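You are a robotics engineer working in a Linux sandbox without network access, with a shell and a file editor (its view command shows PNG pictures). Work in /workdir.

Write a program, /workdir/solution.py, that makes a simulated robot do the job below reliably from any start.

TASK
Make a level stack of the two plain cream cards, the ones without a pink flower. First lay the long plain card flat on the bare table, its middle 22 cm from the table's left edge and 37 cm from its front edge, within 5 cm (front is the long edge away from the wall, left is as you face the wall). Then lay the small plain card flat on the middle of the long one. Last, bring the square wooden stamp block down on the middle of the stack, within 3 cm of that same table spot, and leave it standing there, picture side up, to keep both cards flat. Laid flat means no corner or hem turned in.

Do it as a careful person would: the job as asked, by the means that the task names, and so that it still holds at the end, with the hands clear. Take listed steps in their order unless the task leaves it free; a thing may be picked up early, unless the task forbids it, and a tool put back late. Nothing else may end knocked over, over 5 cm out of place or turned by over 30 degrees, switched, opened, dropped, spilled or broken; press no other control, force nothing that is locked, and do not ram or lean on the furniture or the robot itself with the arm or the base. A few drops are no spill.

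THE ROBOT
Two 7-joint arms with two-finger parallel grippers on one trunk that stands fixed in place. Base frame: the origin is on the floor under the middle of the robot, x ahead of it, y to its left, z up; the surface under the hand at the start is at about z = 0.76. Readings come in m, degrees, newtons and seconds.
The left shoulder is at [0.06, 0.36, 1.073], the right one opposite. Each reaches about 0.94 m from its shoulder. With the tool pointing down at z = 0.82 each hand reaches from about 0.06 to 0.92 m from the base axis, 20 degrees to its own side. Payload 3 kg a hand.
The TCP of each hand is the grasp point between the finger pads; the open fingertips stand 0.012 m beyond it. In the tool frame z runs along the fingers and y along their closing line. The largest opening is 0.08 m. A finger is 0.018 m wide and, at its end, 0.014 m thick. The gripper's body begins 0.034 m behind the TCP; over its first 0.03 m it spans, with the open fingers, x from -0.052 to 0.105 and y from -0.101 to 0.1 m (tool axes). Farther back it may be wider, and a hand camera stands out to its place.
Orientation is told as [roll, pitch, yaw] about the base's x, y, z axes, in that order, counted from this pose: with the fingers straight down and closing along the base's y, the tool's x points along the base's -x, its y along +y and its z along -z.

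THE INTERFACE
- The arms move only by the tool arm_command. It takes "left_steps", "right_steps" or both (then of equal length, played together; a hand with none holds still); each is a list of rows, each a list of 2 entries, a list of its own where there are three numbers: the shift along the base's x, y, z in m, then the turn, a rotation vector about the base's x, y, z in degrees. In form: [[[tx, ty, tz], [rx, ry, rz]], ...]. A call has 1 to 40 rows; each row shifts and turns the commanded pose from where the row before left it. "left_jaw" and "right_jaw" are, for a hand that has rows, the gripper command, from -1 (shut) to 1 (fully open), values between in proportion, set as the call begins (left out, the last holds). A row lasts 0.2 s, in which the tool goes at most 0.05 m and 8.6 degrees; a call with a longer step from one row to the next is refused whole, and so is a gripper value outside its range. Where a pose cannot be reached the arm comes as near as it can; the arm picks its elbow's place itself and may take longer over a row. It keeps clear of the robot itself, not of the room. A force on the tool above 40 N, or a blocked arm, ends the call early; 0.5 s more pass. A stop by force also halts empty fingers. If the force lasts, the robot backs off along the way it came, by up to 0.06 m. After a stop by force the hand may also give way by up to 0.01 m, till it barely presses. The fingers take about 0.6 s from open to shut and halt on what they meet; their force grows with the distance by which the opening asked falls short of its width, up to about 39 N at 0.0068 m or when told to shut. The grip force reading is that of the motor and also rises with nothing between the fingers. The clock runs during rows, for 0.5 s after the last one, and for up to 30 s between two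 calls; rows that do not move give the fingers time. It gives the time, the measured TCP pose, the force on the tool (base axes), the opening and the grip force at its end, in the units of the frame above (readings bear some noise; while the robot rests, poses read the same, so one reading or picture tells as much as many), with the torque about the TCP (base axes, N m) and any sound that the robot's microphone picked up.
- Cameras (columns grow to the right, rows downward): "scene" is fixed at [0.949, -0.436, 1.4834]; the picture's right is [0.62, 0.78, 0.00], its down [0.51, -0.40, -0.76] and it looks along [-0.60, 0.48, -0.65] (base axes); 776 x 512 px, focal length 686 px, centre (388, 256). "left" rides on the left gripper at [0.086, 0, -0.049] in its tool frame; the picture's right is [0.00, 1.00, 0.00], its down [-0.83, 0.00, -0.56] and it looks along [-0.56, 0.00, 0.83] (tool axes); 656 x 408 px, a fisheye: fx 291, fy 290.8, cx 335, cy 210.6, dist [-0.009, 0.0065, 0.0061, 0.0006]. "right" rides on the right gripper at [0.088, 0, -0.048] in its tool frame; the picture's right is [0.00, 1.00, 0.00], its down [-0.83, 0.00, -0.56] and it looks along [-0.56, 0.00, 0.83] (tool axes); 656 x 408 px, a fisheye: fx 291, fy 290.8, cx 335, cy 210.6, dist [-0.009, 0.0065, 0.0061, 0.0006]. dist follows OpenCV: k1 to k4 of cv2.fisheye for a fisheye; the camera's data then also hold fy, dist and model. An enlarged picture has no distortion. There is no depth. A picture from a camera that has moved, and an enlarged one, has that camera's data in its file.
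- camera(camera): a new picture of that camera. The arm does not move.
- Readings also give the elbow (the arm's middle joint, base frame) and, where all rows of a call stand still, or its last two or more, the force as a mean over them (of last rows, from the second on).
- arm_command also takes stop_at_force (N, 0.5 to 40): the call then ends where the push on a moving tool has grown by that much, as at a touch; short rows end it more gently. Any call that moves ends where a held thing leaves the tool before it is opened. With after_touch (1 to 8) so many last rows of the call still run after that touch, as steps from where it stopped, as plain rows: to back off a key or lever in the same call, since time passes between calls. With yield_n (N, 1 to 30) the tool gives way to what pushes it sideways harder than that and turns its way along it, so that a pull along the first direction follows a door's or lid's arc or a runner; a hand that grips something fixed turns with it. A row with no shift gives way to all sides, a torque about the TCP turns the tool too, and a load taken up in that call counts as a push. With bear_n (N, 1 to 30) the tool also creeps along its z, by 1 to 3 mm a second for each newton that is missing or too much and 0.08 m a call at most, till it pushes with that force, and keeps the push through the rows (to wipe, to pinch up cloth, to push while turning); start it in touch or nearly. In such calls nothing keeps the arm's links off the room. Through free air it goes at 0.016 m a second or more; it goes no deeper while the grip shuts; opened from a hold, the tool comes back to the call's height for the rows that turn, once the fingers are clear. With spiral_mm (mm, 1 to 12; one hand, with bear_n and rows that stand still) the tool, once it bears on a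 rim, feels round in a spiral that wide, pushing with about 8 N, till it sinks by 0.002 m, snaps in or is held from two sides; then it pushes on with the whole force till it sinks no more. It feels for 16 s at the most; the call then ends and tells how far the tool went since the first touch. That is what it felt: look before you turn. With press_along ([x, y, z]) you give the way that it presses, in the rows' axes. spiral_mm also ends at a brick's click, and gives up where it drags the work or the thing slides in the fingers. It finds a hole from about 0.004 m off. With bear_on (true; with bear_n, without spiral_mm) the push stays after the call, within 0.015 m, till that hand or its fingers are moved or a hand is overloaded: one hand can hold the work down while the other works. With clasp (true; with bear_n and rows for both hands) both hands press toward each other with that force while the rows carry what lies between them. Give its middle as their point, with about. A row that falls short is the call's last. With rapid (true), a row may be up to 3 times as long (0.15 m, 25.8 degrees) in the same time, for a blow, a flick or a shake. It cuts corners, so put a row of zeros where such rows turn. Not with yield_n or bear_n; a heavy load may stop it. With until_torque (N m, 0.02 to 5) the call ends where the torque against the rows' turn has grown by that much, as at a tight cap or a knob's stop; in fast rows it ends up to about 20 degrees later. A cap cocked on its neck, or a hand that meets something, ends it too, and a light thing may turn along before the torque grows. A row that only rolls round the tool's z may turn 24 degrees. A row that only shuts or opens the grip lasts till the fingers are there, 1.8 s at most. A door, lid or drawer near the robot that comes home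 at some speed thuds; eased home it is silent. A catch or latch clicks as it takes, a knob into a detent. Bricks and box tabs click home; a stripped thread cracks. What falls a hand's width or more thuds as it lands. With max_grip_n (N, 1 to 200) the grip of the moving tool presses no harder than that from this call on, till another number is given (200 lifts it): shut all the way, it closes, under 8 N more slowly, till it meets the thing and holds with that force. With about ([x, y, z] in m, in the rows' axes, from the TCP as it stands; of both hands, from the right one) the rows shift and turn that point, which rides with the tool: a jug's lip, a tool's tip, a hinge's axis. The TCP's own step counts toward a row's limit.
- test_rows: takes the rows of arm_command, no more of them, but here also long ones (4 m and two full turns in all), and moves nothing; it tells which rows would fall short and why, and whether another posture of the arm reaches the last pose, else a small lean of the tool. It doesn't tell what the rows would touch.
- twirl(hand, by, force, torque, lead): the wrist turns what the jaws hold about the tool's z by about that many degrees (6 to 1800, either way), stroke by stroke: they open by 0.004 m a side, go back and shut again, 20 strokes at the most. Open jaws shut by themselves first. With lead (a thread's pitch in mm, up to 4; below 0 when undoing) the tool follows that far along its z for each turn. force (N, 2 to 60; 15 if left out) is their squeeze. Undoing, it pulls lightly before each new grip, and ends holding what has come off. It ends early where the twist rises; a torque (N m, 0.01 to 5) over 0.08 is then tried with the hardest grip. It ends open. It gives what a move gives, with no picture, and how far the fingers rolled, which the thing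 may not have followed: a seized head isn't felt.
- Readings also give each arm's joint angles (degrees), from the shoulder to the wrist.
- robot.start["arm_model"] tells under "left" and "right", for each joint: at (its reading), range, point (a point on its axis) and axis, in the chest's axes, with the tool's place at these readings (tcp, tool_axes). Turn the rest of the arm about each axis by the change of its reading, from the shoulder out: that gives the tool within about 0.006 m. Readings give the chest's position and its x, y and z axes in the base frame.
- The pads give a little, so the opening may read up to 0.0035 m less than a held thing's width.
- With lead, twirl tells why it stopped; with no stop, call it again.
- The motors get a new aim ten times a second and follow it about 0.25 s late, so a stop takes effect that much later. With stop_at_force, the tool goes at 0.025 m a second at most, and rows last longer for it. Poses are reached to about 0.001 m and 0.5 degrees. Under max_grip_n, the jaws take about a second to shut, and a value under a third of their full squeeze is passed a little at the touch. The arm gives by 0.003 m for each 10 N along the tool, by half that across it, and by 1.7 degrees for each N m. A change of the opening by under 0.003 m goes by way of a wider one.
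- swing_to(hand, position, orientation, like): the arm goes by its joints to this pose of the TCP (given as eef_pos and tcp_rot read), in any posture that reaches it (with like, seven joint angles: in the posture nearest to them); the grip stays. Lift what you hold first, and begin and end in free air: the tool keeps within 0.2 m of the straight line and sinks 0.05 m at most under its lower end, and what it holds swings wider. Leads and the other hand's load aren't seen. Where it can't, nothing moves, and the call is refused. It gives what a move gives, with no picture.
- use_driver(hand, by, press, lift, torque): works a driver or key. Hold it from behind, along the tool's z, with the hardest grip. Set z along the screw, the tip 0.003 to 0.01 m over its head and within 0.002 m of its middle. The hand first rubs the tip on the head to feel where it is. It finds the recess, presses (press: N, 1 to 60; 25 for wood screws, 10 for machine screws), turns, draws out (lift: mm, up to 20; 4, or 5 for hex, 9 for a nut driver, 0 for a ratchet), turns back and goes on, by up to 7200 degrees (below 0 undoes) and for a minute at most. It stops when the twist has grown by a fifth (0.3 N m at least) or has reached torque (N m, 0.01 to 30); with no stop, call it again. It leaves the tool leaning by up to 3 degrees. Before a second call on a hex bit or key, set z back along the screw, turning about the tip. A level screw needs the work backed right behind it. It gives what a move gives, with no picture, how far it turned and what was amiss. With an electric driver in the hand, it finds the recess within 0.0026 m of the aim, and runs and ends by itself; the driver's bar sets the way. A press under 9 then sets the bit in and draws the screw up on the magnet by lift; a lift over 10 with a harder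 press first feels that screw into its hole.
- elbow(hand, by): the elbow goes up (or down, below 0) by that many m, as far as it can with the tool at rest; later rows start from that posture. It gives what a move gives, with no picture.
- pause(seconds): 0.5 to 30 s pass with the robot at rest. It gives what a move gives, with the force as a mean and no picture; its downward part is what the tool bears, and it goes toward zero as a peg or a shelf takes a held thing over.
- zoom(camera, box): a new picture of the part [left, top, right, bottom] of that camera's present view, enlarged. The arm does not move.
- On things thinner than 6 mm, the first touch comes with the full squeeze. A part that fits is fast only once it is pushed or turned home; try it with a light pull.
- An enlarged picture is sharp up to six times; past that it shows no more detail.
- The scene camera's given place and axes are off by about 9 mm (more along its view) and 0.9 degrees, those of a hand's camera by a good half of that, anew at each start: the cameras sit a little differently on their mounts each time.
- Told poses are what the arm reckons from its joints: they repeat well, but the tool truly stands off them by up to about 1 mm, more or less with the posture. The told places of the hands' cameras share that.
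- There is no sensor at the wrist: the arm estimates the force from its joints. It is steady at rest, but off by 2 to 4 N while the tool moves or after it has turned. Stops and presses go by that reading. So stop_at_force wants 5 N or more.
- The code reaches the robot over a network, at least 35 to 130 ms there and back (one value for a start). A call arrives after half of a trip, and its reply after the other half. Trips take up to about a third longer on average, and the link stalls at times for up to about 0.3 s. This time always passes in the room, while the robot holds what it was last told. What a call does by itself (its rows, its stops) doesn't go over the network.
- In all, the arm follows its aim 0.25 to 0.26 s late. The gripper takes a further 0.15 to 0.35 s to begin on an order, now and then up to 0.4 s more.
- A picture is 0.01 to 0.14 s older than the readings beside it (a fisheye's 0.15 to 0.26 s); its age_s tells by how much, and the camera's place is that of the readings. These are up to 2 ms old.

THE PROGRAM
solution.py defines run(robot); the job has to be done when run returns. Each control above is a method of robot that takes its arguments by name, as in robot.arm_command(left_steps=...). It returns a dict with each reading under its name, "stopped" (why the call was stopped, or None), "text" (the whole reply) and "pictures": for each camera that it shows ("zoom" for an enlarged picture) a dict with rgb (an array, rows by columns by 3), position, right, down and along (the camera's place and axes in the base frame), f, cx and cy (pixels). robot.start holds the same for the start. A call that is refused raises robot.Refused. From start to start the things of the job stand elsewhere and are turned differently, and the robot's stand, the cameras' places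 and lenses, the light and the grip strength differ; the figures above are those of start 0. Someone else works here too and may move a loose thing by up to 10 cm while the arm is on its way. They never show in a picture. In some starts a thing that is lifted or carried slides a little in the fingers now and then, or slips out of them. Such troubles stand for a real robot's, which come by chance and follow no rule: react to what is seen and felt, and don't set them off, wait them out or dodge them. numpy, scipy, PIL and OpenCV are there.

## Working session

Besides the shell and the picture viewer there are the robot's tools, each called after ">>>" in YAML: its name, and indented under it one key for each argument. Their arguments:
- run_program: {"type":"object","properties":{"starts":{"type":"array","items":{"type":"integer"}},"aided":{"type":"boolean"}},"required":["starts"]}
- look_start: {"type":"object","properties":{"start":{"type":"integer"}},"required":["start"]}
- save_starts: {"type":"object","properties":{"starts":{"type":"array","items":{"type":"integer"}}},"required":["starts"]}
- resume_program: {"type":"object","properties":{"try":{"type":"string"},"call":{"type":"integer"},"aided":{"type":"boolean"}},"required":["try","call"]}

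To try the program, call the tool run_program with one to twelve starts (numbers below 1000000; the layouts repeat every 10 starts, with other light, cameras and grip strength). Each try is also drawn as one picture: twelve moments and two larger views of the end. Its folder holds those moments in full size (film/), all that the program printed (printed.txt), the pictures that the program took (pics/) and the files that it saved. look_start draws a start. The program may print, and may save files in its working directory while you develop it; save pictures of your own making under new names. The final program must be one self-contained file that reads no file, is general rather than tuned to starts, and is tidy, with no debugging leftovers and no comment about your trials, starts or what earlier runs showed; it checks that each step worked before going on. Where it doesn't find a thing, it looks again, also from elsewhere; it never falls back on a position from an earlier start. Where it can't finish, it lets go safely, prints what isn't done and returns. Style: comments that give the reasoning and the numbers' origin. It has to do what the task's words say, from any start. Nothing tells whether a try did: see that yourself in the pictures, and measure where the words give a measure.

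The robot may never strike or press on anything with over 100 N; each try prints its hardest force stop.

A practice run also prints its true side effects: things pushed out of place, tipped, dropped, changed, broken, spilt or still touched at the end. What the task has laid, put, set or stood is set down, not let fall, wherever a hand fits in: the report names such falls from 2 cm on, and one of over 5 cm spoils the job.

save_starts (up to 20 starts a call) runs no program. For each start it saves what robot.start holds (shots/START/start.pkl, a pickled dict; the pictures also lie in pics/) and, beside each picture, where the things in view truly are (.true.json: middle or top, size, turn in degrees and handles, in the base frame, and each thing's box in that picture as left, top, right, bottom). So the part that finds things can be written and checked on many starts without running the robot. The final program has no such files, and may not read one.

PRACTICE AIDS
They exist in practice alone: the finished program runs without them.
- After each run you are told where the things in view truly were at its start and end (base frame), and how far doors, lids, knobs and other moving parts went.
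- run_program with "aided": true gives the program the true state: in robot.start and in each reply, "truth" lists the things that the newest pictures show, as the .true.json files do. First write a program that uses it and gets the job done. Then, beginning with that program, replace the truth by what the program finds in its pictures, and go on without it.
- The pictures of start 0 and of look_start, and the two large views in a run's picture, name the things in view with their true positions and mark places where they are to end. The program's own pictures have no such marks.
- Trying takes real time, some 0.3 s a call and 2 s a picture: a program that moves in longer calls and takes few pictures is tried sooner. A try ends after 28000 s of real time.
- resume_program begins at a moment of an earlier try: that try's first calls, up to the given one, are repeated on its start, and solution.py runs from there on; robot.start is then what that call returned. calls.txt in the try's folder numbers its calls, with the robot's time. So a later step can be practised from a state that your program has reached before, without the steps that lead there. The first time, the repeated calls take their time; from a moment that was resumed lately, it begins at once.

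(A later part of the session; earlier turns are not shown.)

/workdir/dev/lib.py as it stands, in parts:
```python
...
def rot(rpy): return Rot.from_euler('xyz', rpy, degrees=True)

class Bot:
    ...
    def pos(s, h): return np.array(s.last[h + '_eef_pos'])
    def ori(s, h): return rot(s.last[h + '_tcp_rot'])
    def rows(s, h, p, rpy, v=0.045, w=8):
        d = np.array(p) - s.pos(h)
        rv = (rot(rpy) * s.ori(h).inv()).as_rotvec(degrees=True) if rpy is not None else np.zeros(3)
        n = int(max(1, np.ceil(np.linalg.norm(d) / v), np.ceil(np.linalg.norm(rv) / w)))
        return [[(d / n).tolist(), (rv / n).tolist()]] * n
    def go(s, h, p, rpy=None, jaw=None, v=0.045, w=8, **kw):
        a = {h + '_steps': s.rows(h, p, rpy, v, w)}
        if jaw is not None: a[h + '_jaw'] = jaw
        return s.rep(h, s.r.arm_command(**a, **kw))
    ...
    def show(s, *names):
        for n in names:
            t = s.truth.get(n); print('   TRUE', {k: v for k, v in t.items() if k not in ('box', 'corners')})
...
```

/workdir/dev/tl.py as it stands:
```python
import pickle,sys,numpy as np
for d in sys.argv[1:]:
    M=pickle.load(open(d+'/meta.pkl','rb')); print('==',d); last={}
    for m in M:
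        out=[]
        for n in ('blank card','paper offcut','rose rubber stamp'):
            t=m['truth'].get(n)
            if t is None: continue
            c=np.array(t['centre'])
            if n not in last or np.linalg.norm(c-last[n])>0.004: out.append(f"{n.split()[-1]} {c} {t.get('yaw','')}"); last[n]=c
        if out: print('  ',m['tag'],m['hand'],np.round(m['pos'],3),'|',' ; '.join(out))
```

```bash
cd /workdir && sed -n 15,40p runs/013_start16/log.txt | cut -c1-190
```

```text
   TRUE blank card [0.63  0.131 0.76 ] 0.0 0.76 1.0
t=34.1 left p=[0.3707, -0.1767, 0.9289] r=[0.3, -0.1, -6.7] F=[-0.8, 2.7, -2.3] T=[-0.24, -0.16, -0.01] w=0.0801 g=0.0 stop=None
t=35.4 left p=[0.4001, -0.1797, 0.8007] r=[-0.1, 0.4, -6.8] F=[-0.1, 1.5, 0.2] T=[-0.23, -0.21, 0.0] w=0.0759 g=0.0 stop=None
t=36.4 left p=[0.4003, -0.18, 0.79] r=[0.0, -0.1, -7.3] F=[-0.1, 2.1, -1.2] T=[-0.16, -0.11, -0.06] w=0.0759 g=0.1 stop=None
t=37.6 left p=[0.4001, -0.1792, 0.7763] r=[0.1, -0.1, -6.8] F=[-2.2, 1.0, -0.3] T=[-0.07, -0.29, -0.02] w=0.0759 g=0.0 stop=None
t=40.9 left p=[0.4003, -0.1802, 0.7721] r=[0.0, -0.1, -6.8] F=[1.5, -0.9, 0.3] T=[0.04, 0.06, 0.01] w=0.0759 g=0.2 stop=stopped in row 13 (left hand): the force on the tool changed by as muc
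t=45.2 left p=[0.3999, -0.1798, 0.7722] r=[0.0, -0.1, -6.8] F=[1.2, -0.1, -1.6] T=[0.01, -0.11, 0.03] w=0.072 g=0.1 stop=stopped in row 6 (left hand): the held thing left the tool; the comma
t=46.5 left p=[0.3997, -0.1794, 0.7841] r=[0.0, -0.2, -6.8] F=[0.9, -0.8, -2.7] T=[0.06, 0.12, -0.14] w=0.0559 g=0.1 stop=None
   TRUE paper offcut [ 0.4  -0.18  0.76] -6.9 0.76 1.0
RES False 0.7721 0.072 0.1 0.0559 0.1 stopped in row 6 (left hand): the held thing left the tool; the commanded pose is now the measured one None
t=48.1 left p=[0.3996, -0.1794, 0.7838] r=[0.1, -0.2, -6.8] F=[1.8, -0.8, -1.6] T=[0.03, 0.2, -0.12] w=0.0801 g=0.1 stop=None
t=49.5 left p=[0.371, -0.176, 0.9305] r=[0.0, 0.1, -6.8] F=[1.9, -0.1, -2.4] T=[0.02, 0.11, -0.14] w=0.0801 g=0.0 stop=None
t=51.4 left p=[0.3998, -0.1806, 0.7994] r=[0.0, 0.1, -6.9] F=[2.1, 0.7, -0.6] T=[-0.04, 0.07, -0.12] w=0.0759 g=0.1 stop=None
t=52.3 left p=[0.4002, -0.1798, 0.7904] r=[0.0, 0.1, -6.9] F=[0.3, 0.0, -0.5] T=[-0.16, 0.02, -0.17] w=0.0759 g=0.0 stop=None
t=53.5 left p=[0.4, -0.1803, 0.776] r=[0.0, 0.1, -6.9] F=[1.5, 0.9, -0.5] T=[-0.03, -0.07, 0.01] w=0.0759 g=0.0 stop=None
t=56.9 left p=[0.4, -0.1805, 0.7721] r=[0.0, 0.1, -6.9] F=[-0.3, -0.5, -0.5] T=[-0.17, 0.13, 0.14] w=0.0759 g=0.1 stop=stopped in row 14 (left hand): the force on the tool changed by as much
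t=61.1 left p=[0.3997, -0.1806, 0.7724] r=[0.2, -0.3, -7.0] F=[0.5, -0.6, -0.8] T=[-0.07, 0.12, 0.12] w=0.058 g=0.0 stop=None
t=62.5 left p=[0.3995, -0.1802, 0.7844] r=[0.2, -0.4, -6.9] F=[-0.9, 0.0, -2.0] T=[-0.12, 0.0, -0.05] w=0.058 g=0.1 stop=None
   TRUE paper offcut [ 0.3998 -0.1808  0.76  ] -7.2 0.76 1.0
RES False 0.7721 0.058 0.0 0.058 0.1 None None
t=64.0 left p=[0.3994, -0.1803, 0.7842] r=[0.2, -0.3, -7.0] F=[-0.5, 0.0, -0.8] T=[-0.13, 0.1, -0.17] w=0.0801 g=0.1 stop=None
t=65.8 left p=[0.3698, -0.1772, 0.93] r=[-0.1, -0.1, -7.5] F=[-0.9, -1.8, -1.2] T=[0.0, -0.09, -0.01] w=0.0801 g=0.1 stop=None
t=67.3 left p=[0.4002, -0.1805, 0.7996] r=[-0.3, 0.4, -7.1] F=[-0.5, -0.3, 0.1] T=[0.0, 0.02, 0.0] w=0.0759 g=0.1 stop=None
t=68.3 left p=[0.3994, -0.1804, 0.7903] r=[-0.1, -0.1, -7.1] F=[-0.5, -1.1, -1.0] T=[0.05, -0.1, 0.02] w=0.0759 g=0.1 stop=None
t=69.5 left p=[0.399, -0.1808, 0.7769] r=[-0.1, -0.1, -7.1] F=[0.0, -0.7, 0.7] T=[-0.07, 0.07, -0.11] w=0.0759 g=0.1 stop=None
t=72.8 left p=[0.4, -0.1816, 0.7722] r=[0.2, 0.1, -7.1] F=[0.0, -0.1, -0.7] T=[0.04, 0.02, 0.17] w=0.0759 g=0.1 stop=stopped in row 14 (left hand): the force on the tool changed by as much a
```

```bash
cd /workdir && cat > dev/show.py <<'EOF'
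import pickle,sys,numpy as np
from PIL import Image,ImageDraw
# show.py cols width run:tag[:k] ...
cols,w=int(sys.argv[1]),int(sys.argv[2]); ims=[]
for a in sys.argv[3:]:
    d,tags=a.split(':'); M=pickle.load(open(d+'/meta.pkl','rb'))
    for m in M:
        if m['tag'] in tags.split(','):
            i=Image.fromarray(np.asarray(m['pic']['rgb'])); i=i.resize((w,int(i.height*w/i.width))); ImageDraw.Draw(i).text((3,3),d.split('/')[-1]+' '+m['tag']+' '+m['hand'],fill=(255,0,0)); ims.append(i)
h=max(i.height for i in ims); M=Image.new('RGB',(w*cols,h*((len(ims)+cols-1)//cols)))
for k,i in enumerate(ims): M.paste(i,((k%cols)*w,(k//cols)*h))
M.save('/tmp/m.png')
EOF
python3 dev/show.py 3 500 runs/013_start10:stamp,stamp_low,stamp_held runs/013_start12:stamp,stamp_low,stamp_held runs/013_start18:stamp_low,stamp_held,stamp_over runs/013_start15:stamp_low,stamp_held,stamp_over; grep -B12 -A1 "RES stamp" runs/013_start12/log.txt | cut -c1-190
```

```text
t=55.2 left p=[0.5799, 0.1305, 0.8393] r=[-0.1, -0.1, -0.2] F=[-0.3, 0.3, -0.6] T=[-0.13, 0.16, -0.1] w=0.08 g=0.1 stop=None
t=56.6 left p=[0.55, 0.1306, 0.9307] r=[0.2, -0.1, 0.4] F=[0.5, -1.5, -0.5] T=[-0.06, 0.16, 0.0] w=0.08 g=0.0 stop=None
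   TRUE paper offcut [0.581 0.131 0.761] 0.0 0.761 1.0
   TRUE blank card [0.58   0.1302 0.76  ] 0.1 0.76 1.0
t=60.5 left p=[0.3608, 0.5492, 0.9995] r=[-0.1, 0.0, 0.0] F=[0.1, -1.2, -1.5] T=[0.01, -0.02, -0.1] w=0.08 g=0.0 stop=None
t=62.8 right p=[0.325, -0.3348, 0.9299] r=[-0.1, 0.0, -0.1] F=[0.0, -1.7, 1.0] T=[0.11, -0.1, -0.03] w=0.08 g=0.2 stop=None
t=63.7 right p=[0.3311, -0.335, 0.9096] r=[0.0, 0.1, 5.2] F=[-1.4, -1.4, 0.1] T=[0.09, -0.09, 0.0] w=0.08 g=0.0 stop=None
t=65.0 right p=[0.3364, -0.3347, 0.8884] r=[0.0, 0.1, 10.0] F=[-0.7, -0.4, 0.8] T=[-0.06, -0.06, 0.08] w=0.08 g=0.0 stop=None
t=65.8 right p=[0.3362, -0.3348, 0.8885] r=[-0.1, 0.0, 10.0] F=[0.1, -0.6, 0.4] T=[0.07, -0.11, 0.05] w=0.08 g=0.1 stop=None
t=68.4 right p=[0.3362, -0.3348, 0.8885] r=[-0.1, 0.0, 10.0] F=[-0.2, -0.7, 0.7] T=[-0.01, -0.09, 0.07] w=0.0 g=23.4 stop=None
t=69.7 right p=[0.3363, -0.3349, 0.9004] r=[-0.1, 0.0, 10.0] F=[-0.3, -0.7, -1.0] T=[-0.04, 0.07, -0.1] w=0.0 g=23.9 stop=None
t=75.3 right p=[0.5539, 0.08, 0.8011] r=[0.2, -0.1, 1.5] F=[0.1, -0.9, 0.1] T=[0.05, -0.07, 0.02] w=0.0 g=23.6 stop=None
RES stamp right 0.0 23.6 None
t=76.2 right p=[0.5539, 0.08, 0.8014] r=[0.2, -0.2, 1.0] F=[0.1, -1.2, -0.2] T=[0.07, -0.02, -0.05] w=0.0 g=23.6 stop=None
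```

View /tmp/m.png

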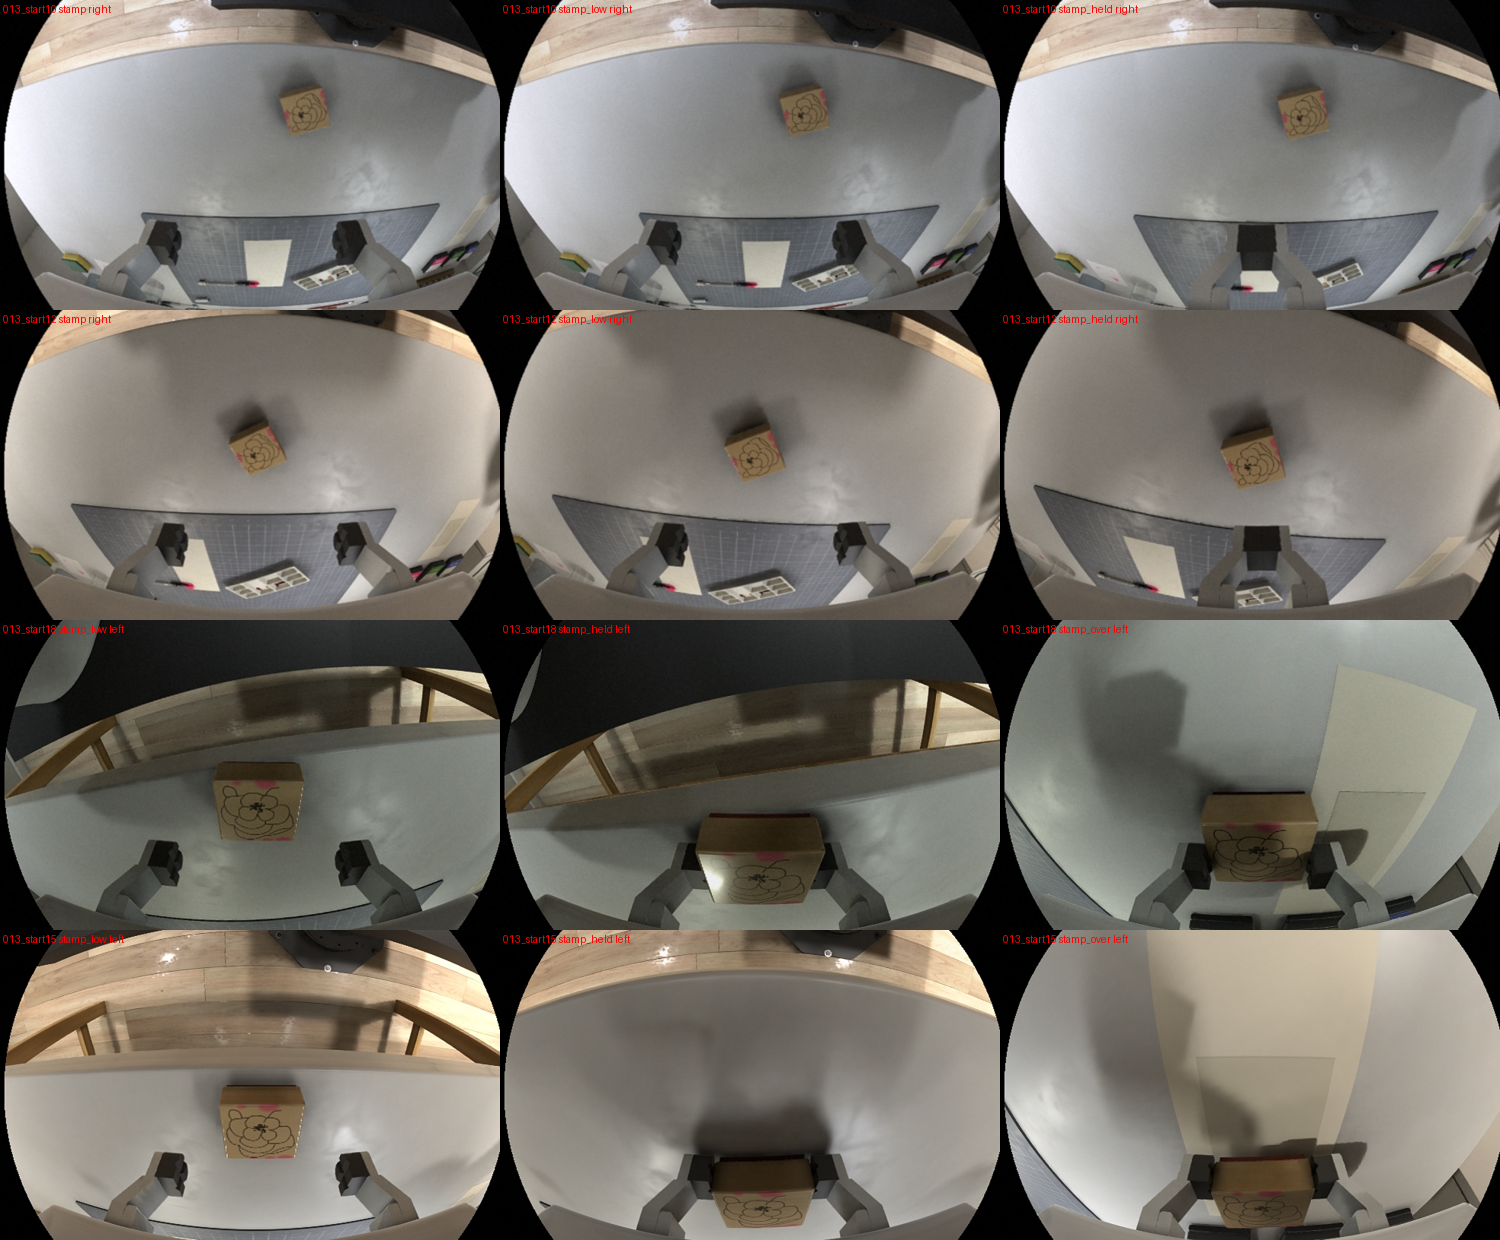

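```bash
cd /workdir && ls runs/007_start0; grep -n "right" runs/007_start0/log.txt | cut -c1-150 | tail -30; cat runs/013_start12/calls.txt | tail -16 | cut -c1-260; python3 - <<'EOF'
import pickle
d=pickle.load(open('shots/0/start.pkl','rb'))
import pprint; pprint.pprint(d['arm_model'],width=200)
EOF
```

```text
after.png
calls.txt
film
film.png
held.png
log.txt
pics
printed.txt
solution.py
2:t=4.6 right p=[0.3489, -0.1301, 0.8996] r=[-0.1, -0.2, -6.9] F=[-0.4, 1.2, 0.4] T=[-0.2, -0.17, 0.06] w=0.0799 g=0.2 stop=None
3:t=5.7 right p=[0.3505, -0.1298, 0.7907] r=[-0.2, 0.1, -7.0] F=[-0.9, 1.8, 1.6] T=[-0.31, -0.15, 0.16] w=0.076 g=0.0 stop=None
4:t=6.7 right p=[0.3505, -0.1299, 0.776] r=[-0.1, 0.1, -7.0] F=[-0.7, 1.3, 1.7] T=[-0.24, -0.1, 0.04] w=0.076 g=0.1 stop=None
5:t=8.5 right p=[0.3501, -0.1304, 0.7727] r=[0.3, 0.1, -7.0] F=[-0.3, -0.4, -0.3] T=[-0.01, 0.05, 0.01] w=0.076 g=0.1 stop=stopped in row 6 (right han
6:t=10.5 right p=[0.3501, -0.1304, 0.7728] r=[0.3, 0.1, -7.0] F=[-0.5, -0.5, 0.1] T=[0.02, 0.03, 0.04] w=0.0545 g=2.2 stop=None
7:t=11.9 right p=[0.3504, -0.1303, 0.7882] r=[0.3, 0.1, -7.0] F=[0.0, -0.4, -1.6] T=[-0.07, -0.02, -0.15] w=0.0545 g=2.0 stop=None
9:t=13.2 right p=[0.3501, -0.1298, 0.7745] r=[0.1, 0.0, -6.7] F=[-1.0, 0.0, 0.0] T=[-0.03, 0.01, -0.02] w=0.0545 g=1.7 stop=None
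10:t=15.2 right p=[0.35, -0.1297, 0.7747] r=[0.1, 0.0, -6.7] F=[-0.7, -0.1, -0.1] T=[-0.04, 0.0, -0.06] w=0.0756 g=0.1 stop=None
11:t=16.4 right p=[0.3498, -0.1303, 0.8706] r=[0.2, -0.1, -6.8] F=[-0.4, 0.3, -1.1] T=[-0.04, -0.1, -0.08] w=0.0756 g=0.1 stop=None
42 56.6 s arm_command
43 56.7 s camera
44 56.9 s zoom
45 60.5 s arm_command
46 62.8 s arm_command
47 62.9 s camera
48 63.7 s arm_command
49 63.8 s camera
50 65.0 s arm_command
51 65.8 s arm_command
52 68.4 s arm_command
53 68.5 s camera
54 69.7 s arm_command
55 75.3 s arm_command
56 75.4 s camera
57 76.2 s arm_command
{'left': {'at': [7.14, -16.12, 6.25, 135.66, 1.98, 60.35, 12.14],
          'axis': [[0.0, 0.0, -1.0], [0.1242, 0.9923, 0.0], [0.2754, -0.0345, -0.9607], [0.2272, 0.9734, 0.0302], [-0.8498, 0.183, 0.4943], [0.2106, 0.9776, 0.0001], [-0.0005, 0.0, 1.0]],
          'point': [[0.06, 0.36, 0.0], [0.06, 0.36, 0.0], [-0.027, 0.3709, 0.3036], [0.05, 0.3522, 0.3263], [0.4156, 0.2706, 0.2082], [0.4156, 0.2706, 0.2082], [0.5017, 0.252, 0.1012]],
          'range': [[-164.0, 164.0], [-99.0, 99.0], [-164.0, 164.0], [6.0, 174.0], [-164.0, 164.0], [-33.0, 179.0], [-209.0, 119.0]],
          'slides': [False, False, False, False, False, False, False],
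          'tcp': [0.5017, 0.252, 0.0012],
          'tool_axes': [[-1.0, 0.0003, -0.0005], [0.0003, 1.0, 0.0], [0.0005, 0.0, -1.0]]},
 'right': {'at': [8.58, -15.04, 8.95, 144.89, 3.03, 50.04, 15.29],
           'axis': [[0.0, 0.0, 1.0], [-0.1492, 0.9888, 0.0], [-0.2566, -0.0387, 0.9657], [-0.2959, 0.9544, -0.0404], [0.7392, 0.202, -0.6425], [-0.2636, 0.9646, 0.0001], [-0.0004, 0.0, -1.0]],
           'point': [[0.06, -0.36, 0.0], [0.06, -0.36, 0.0], [-0.0211, -0.3722, 0.3052], [0.0548, -0.3478, 0.3263], [0.3886, -0.2521, 0.1427], [0.3886, -0.2521, 0.1427], [0.4734, -0.2289, 0.0357]],
           'range': [[-164.0, 164.0], [-99.0, 99.0], [-164.0, 164.0], [6.0, 174.0], [-164.0, 164.0], [-33.0, 179.0], [-209.0, 119.0]],
           'slides': [False, False, False, False, False, False, False],
           'tcp': [0.4734, -0.2289, -0.0643],
           'tool_axes': [[-1.0, 0.0002, 0.0004], [0.0002, 1.0, 0.0], [-0.0004, 0.0, -1.0]]}}
```

```bash
cd /workdir && python3 dev/show.py 3 600 runs/013_start16:small_touch,small_held,small_lift,small_low
```

```text
(no output)
```

View /tmp/m.png

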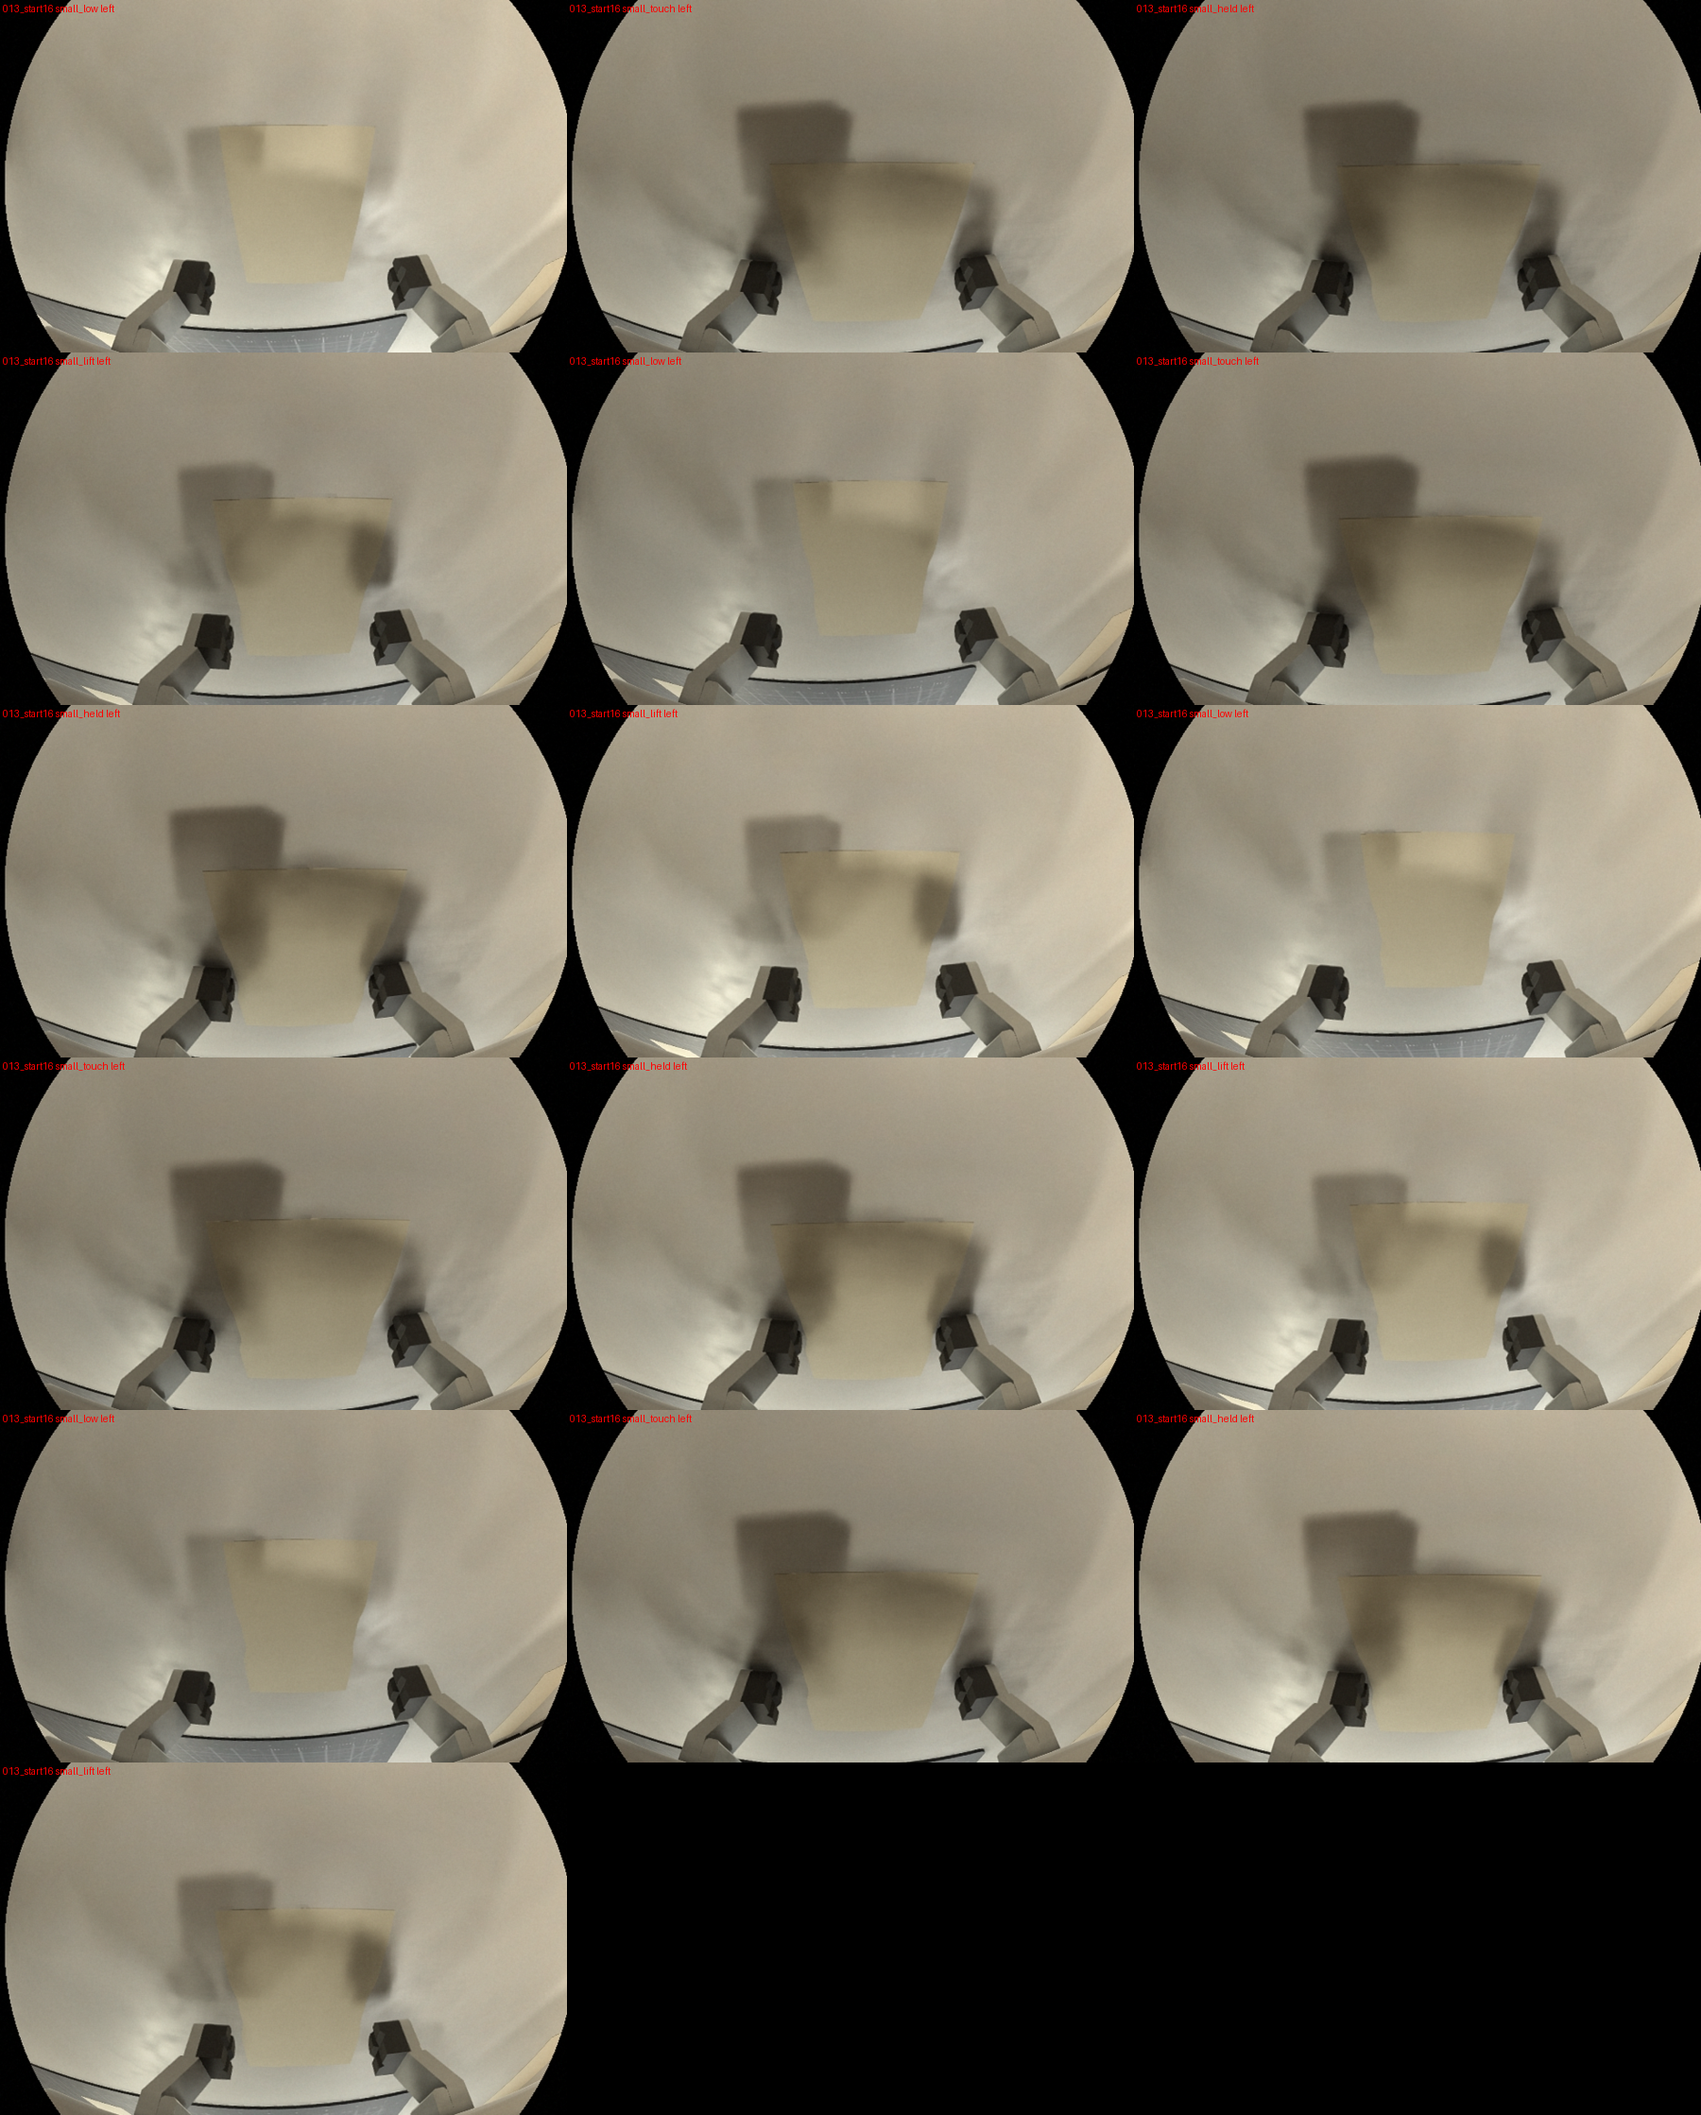

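```bash
cd /workdir
cat > dev/e13.py <<'EOF'
def run2(robot):
    import time
    b = Bot(robot)
    b.go('left',[0.40,0.25,1.0],[0,20,0]); b.go('right',[0.40,-0.62,1.0],[0,20,0])
    def test(h,poses):
        p,R=b.pos(h),b.ori(h); rows=[]
        for q,rpy in poses:
            Q=rot(rpy); rows.append([(np.array(q)-p).tolist(),(Q*R.inv()).as_rotvec(degrees=True).tolist()]); p,R=np.array(q),Q
        return robot.test_rows(**{h+'_steps':rows})
    first=True
    for h in ('left','right'):
        if h=='right': b.go('left',[0.40,0.6,1.0],[0,20,0]); b.go('right',[0.42,-0.3,1.0],[0,20,0])
        for x in (0.23,0.29,0.35,0.42):
            for y in (-0.54,-0.46,-0.39,-0.32):
                if h=='right' and x>0.4: continue
                out=[]
                for pitch in (0,20,35):
                    ok=[]
                    for yaw in (-90,-45,0,45,90):
                        if h=='left' and yaw<0 and pitch: continue
                        t=time.time()
                        r=test(h,[([x,y,0.88],[0,pitch,yaw]),([x,y,0.778],[0,pitch,yaw]),([x,y,0.797],[0,pitch,yaw]),([0.42,-0.1,0.797],[0,pitch,yaw])])
                        if 'every row' in r['text']: ok.append(yaw)
                        elif first or (x==0.29 and y==-0.39 and yaw==0): print(h,x,y,pitch,yaw,r,time.time()-t); first=False
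                    out.append((pitch,ok))
                print('RES',h,x,y,out)
EOF
cat dev/lib.py dev/e13.py > solution.py
```

```text
(no output)
```

>>> run_program:
  starts: [0]

```text
start 0: the program ran to its end; ended at 29 s after 360 calls; force stops 0; side effects: none; picture: runs/014_start0/film.png
truly, at the start (base frame, m): blank card middle [0.37, 0.03, 0.76], its own corners [[0.261, 0.07, 0.76], [0.264, -0.018, 0.76], [0.479, -0.01, 0.76], [0.476, 0.078, 0.76]], 100% lying open; table left side top [0.58, 0.18, 0.76], turned -90.0 degrees; paper offcut middle [0.35, -0.13, 0.76], its own corners [[0.304, -0.094, 0.76], [0.297, -0.154, 0.76], [0.396, -0.166, 0.76], [0.403, -0.106, 0.76]], 100% lying open; rose rubber stamp middle [0.283, -0.388, 0.771], turned 108.0 degrees; porcelain palette middle [0.679, -0.265, 0.771], turned -55.0 degrees; stamped flower card middle [0.643, -0.421, 0.763], its own corners [[0.535, -0.378, 0.763], [0.536, -0.467, 0.763], [0.752, -0.465, 0.763], [0.751, -0.376, 0.763]], 100% lying open; cutting mat middle [0.701, -0.35, 0.761], turned -90.0 degrees; white lamp head middle [0.796, 0.034, 1.188], turned to -0.0 degrees (shut 0.0, open 35.0); green ink pad lid middle [0.762, 0.24, 0.774], turned -94.0 degrees; green ink pad middle [0.762, 0.24, 0.767], turned -94.0 degrees; blue ink pad lid middle [0.762, 0.335, 0.774], turned -88.0 degrees; pink ink pad lid middle [0.762, 0.145, 0.774], turned -87.0 degrees; blue ink pad middle [0.762, 0.335, 0.767], turned -88.0 degrees; pink ink pad middle [0.762, 0.145, 0.767], turned -87.0 degrees; water brush head middle [0.719, -0.471, 0.77], turned -178.0 degrees
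truly, at the end (base frame, m): blank card middle [0.37, 0.03, 0.76], its own corners [[0.261, 0.07, 0.76], [0.264, -0.018, 0.76], [0.479, -0.01, 0.76], [0.476, 0.078, 0.76]], 100% lying open; table left side top [0.58, 0.18, 0.76], turned -90.0 degrees; paper offcut middle [0.35, -0.13, 0.76], its own corners [[0.304, -0.094, 0.76], [0.297, -0.154, 0.76], [0.396, -0.166, 0.76], [0.403, -0.106, 0.76]], 100% lying open; rose rubber stamp middle [0.283, -0.388, 0.771], turned 108.0 degrees; stamped flower card middle [0.643, -0.421, 0.763], its own corners [[0.535, -0.378, 0.763], [0.536, -0.467, 0.763], [0.752, -0.465, 0.763], [0.751, -0.376, 0.763]], 100% lying open; porcelain palette middle [0.679, -0.265, 0.771], turned -55.0 degrees; cutting mat middle [0.701, -0.35, 0.761], turned -90.0 degrees; water brush head middle [0.719, -0.471, 0.77], turned -178.0 degrees
truly, parts that move: white lamp head turns from 0 (shut) to 35 (open) degrees: -0 at the start, -0 to -0 on the way, -0 at the end
```

```bash
cd /workdir && cat runs/014_start0/log.txt | cut -c1-700
```

```text
t=1.3 left p=[0.3999, 0.25, 0.9996] r=[0.1, 20.1, 0.1] F=[-2.1, 0.8, -0.8] T=[-0.06, -0.06, -0.08] w=0.0799 g=0.1 stop=None
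t=4.5 right p=[0.4001, -0.6196, 0.9995] r=[0.0, 19.8, 0.0] F=[-1.3, 2.2, 0.0] T=[-0.46, -0.23, 0.16] w=0.0799 g=0.0 stop=None
left 0.23 -0.54 0 -90 {'stopped': None, 'text': 'left hand would fall short: row 1, 2, 3, 4 (row 1: the arm would meet the other arm; short by 0.168 m and 19.0 degrees; another posture of the arm reaches the last pose)', 'left hand would fall short': 'row 1, 2, 3, 4 (row 1: the arm would meet the other arm; short by 0.168 m and 19.0 degrees; another posture of the arm reaches the last pose)', 'pictures': {}} 0.9811644554138184
RES left 0.23 -0.54 [(0, []), (20, []), (35, [])]
RES left 0.23 -0.46 [(0, []), (20, []), (35, [45])]
RES left 0.23 -0.39 [(0, []), (20, [0]), (35, [45])]
RES left 0.23 -0.32 [(0, []), (20, [0, 45]), (35, [0, 45])]
RES left 0.29 -0.54 [(0, []), (20, []), (35, [])]
RES left 0.29 -0.46 [(0, []), (20, []), (35, [])]
left 0.29 -0.39 20 0 {'stopped': None, 'text': 'left hand would fall short: row 2, 3 (row 2: the arm is stretched; short by 0.045 m and 0.0 degrees; another posture of the arm reaches the last pose)', 'left hand would fall short': 'row 2, 3 (row 2: the arm is stretched; short by 0.045 m and 0.0 degrees; another posture of the arm reaches the last pose)', 'pictures': {}} 1.0035796165466309
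left 0.29 -0.39 35 0 {'stopped': None, 'text': 'left hand would fall short: row 1, 2, 3 (row 1: the arm is stretched; short by 0.027 m and 1.0 degrees; another posture of the arm reaches the last pose)', 'left hand would fall short': 'row 1, 2, 3 (row 1: the arm is stretched; short by 0.027 m and 1.0 degrees; another posture of the arm reaches the last pose)', 'pictures': {}} 0.8179969787597656
RES left 0.29 -0.39 [(0, [-90, -45, 0]), (20, [45]), (35, [45])]
RES left 0.29 -0.32 [(0, [-90, -45, 0]), (20, [0, 45]), (35, [0, 45])]
RES left 0.35 -0.54 [(0, []), (20, []), (35, [])]
RES left 0.35 -0.46 [(0, []), (20, []), (35, [])]
RES left 0.35 -0.39 [(0, [-90, -45, 0, 45]), (20, [45]), (35, [45, 90])]
RES left 0.35 -0.32 [(0, [-90, -45, 0, 45]), (20, [0, 45, 90]), (35, [0, 45, 90])]
RES left 0.42 -0.54 [(0, []), (20, []), (35, [])]
RES left 0.42 -0.46 [(0, []), (20, []), (35, [])]
RES left 0.42 -0.39 [(0, []), (20, []), (35, [90])]
RES left 0.42 -0.32 [(0, [-90, -45, 0, 45]), (20, [45, 90]), (35, [45, 90])]
t=16.4 left p=[0.4001, 0.6004, 1.0002] r=[-0.2, 20.1, 0.0] F=[-1.4, 0.1, 1.0] T=[-0.04, -0.02, -0.08] w=0.0799 g=0.1 stop=None
t=19.3 right p=[0.4196, -0.3005, 1.0006] r=[0.1, 20.1, 0.0] F=[-0.5, 0.5, 0.8] T=[-0.1, -0.38, -0.01] w=0.0799 g=0.1 stop=None
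RES right 0.23 -0.54 [(0, []), (20, [-90, -45, 0]), (35, [-90, -45, 0, 45])]
RES right 0.23 -0.46 [(0, []), (20, [-45, 0]), (35, [-90, -45, 0, 45])]
RES right 0.23 -0.39 [(0, []), (20, []), (35, [-45, 0, 45])]
RES right 0.23 -0.32 [(0, []), (20, []), (35, [-45, 0, 45])]
RES right 0.29 -0.54 [(0, [-90, -45, 0, 45, 90]), (20, [-90, -45, 0, 45]), (35, [-90, -45, 0, 45])]
RES right 0.29 -0.46 [(0, []), (20, [-90, -45, 0, 45]), (35, [-90, -45, 0, 45])]
right 0.29 -0.39 0 0 {'stopped': None, 'text': 'right hand would fall short: row 1, 2, 3, 4 (row 1: joint 4 at its end (1 is at the shoulder); short by 0.025 m and 3.0 degrees; another posture of the arm reaches the last pose)', 'right hand would fall short': 'row 1, 2, 3, 4 (row 1: joint 4 at its end (1 is at the shoulder); short by 0.025 m and 3.0 degrees; another posture of the arm reaches the last pose)', 'pictures': {}} 0.5753252506256104
RES right 0.29 -0.39 [(0, []), (20, [-45, 0, 45]), (35, [-90, -45, 0, 45])]
RES right 0.29 -0.32 [(0, []), (20, [-45, 0, 45]), (35, [-45, 0, 45, 90])]
RES right 0.35 -0.54 [(0, [-90, -45, 0, 45, 90]), (20, [-90, -45, 0, 45, 90]), (35, [-90, -45, 0, 45, 90])]
RES right 0.35 -0.46 [(0, [-90, -45, 0, 45, 90]), (20, [-90, -45, 0, 45, 90]), (35, [-90, -45, 0, 45, 90])]
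RES right 0.35 -0.39 [(0, [-90, -45, 0, 45, 90]), (20, [-90, -45, 0, 45, 90]), (35, [-90, -45, 0, 45, 90])]
RES right 0.35 -0.32 [(0, [-90, -45, 0, 45, 90]), (20, [-90, -45, 0, 45, 90]), (35, [-90, -45, 0, 45, 90])]
```

```bash
cd /workdir && python3 dev/show.py 4 480 $(for s in 10 11 12 13 14 15 16 17 18 19; do echo runs/013_start$s:survey; done)
```

```text
(no output)
```

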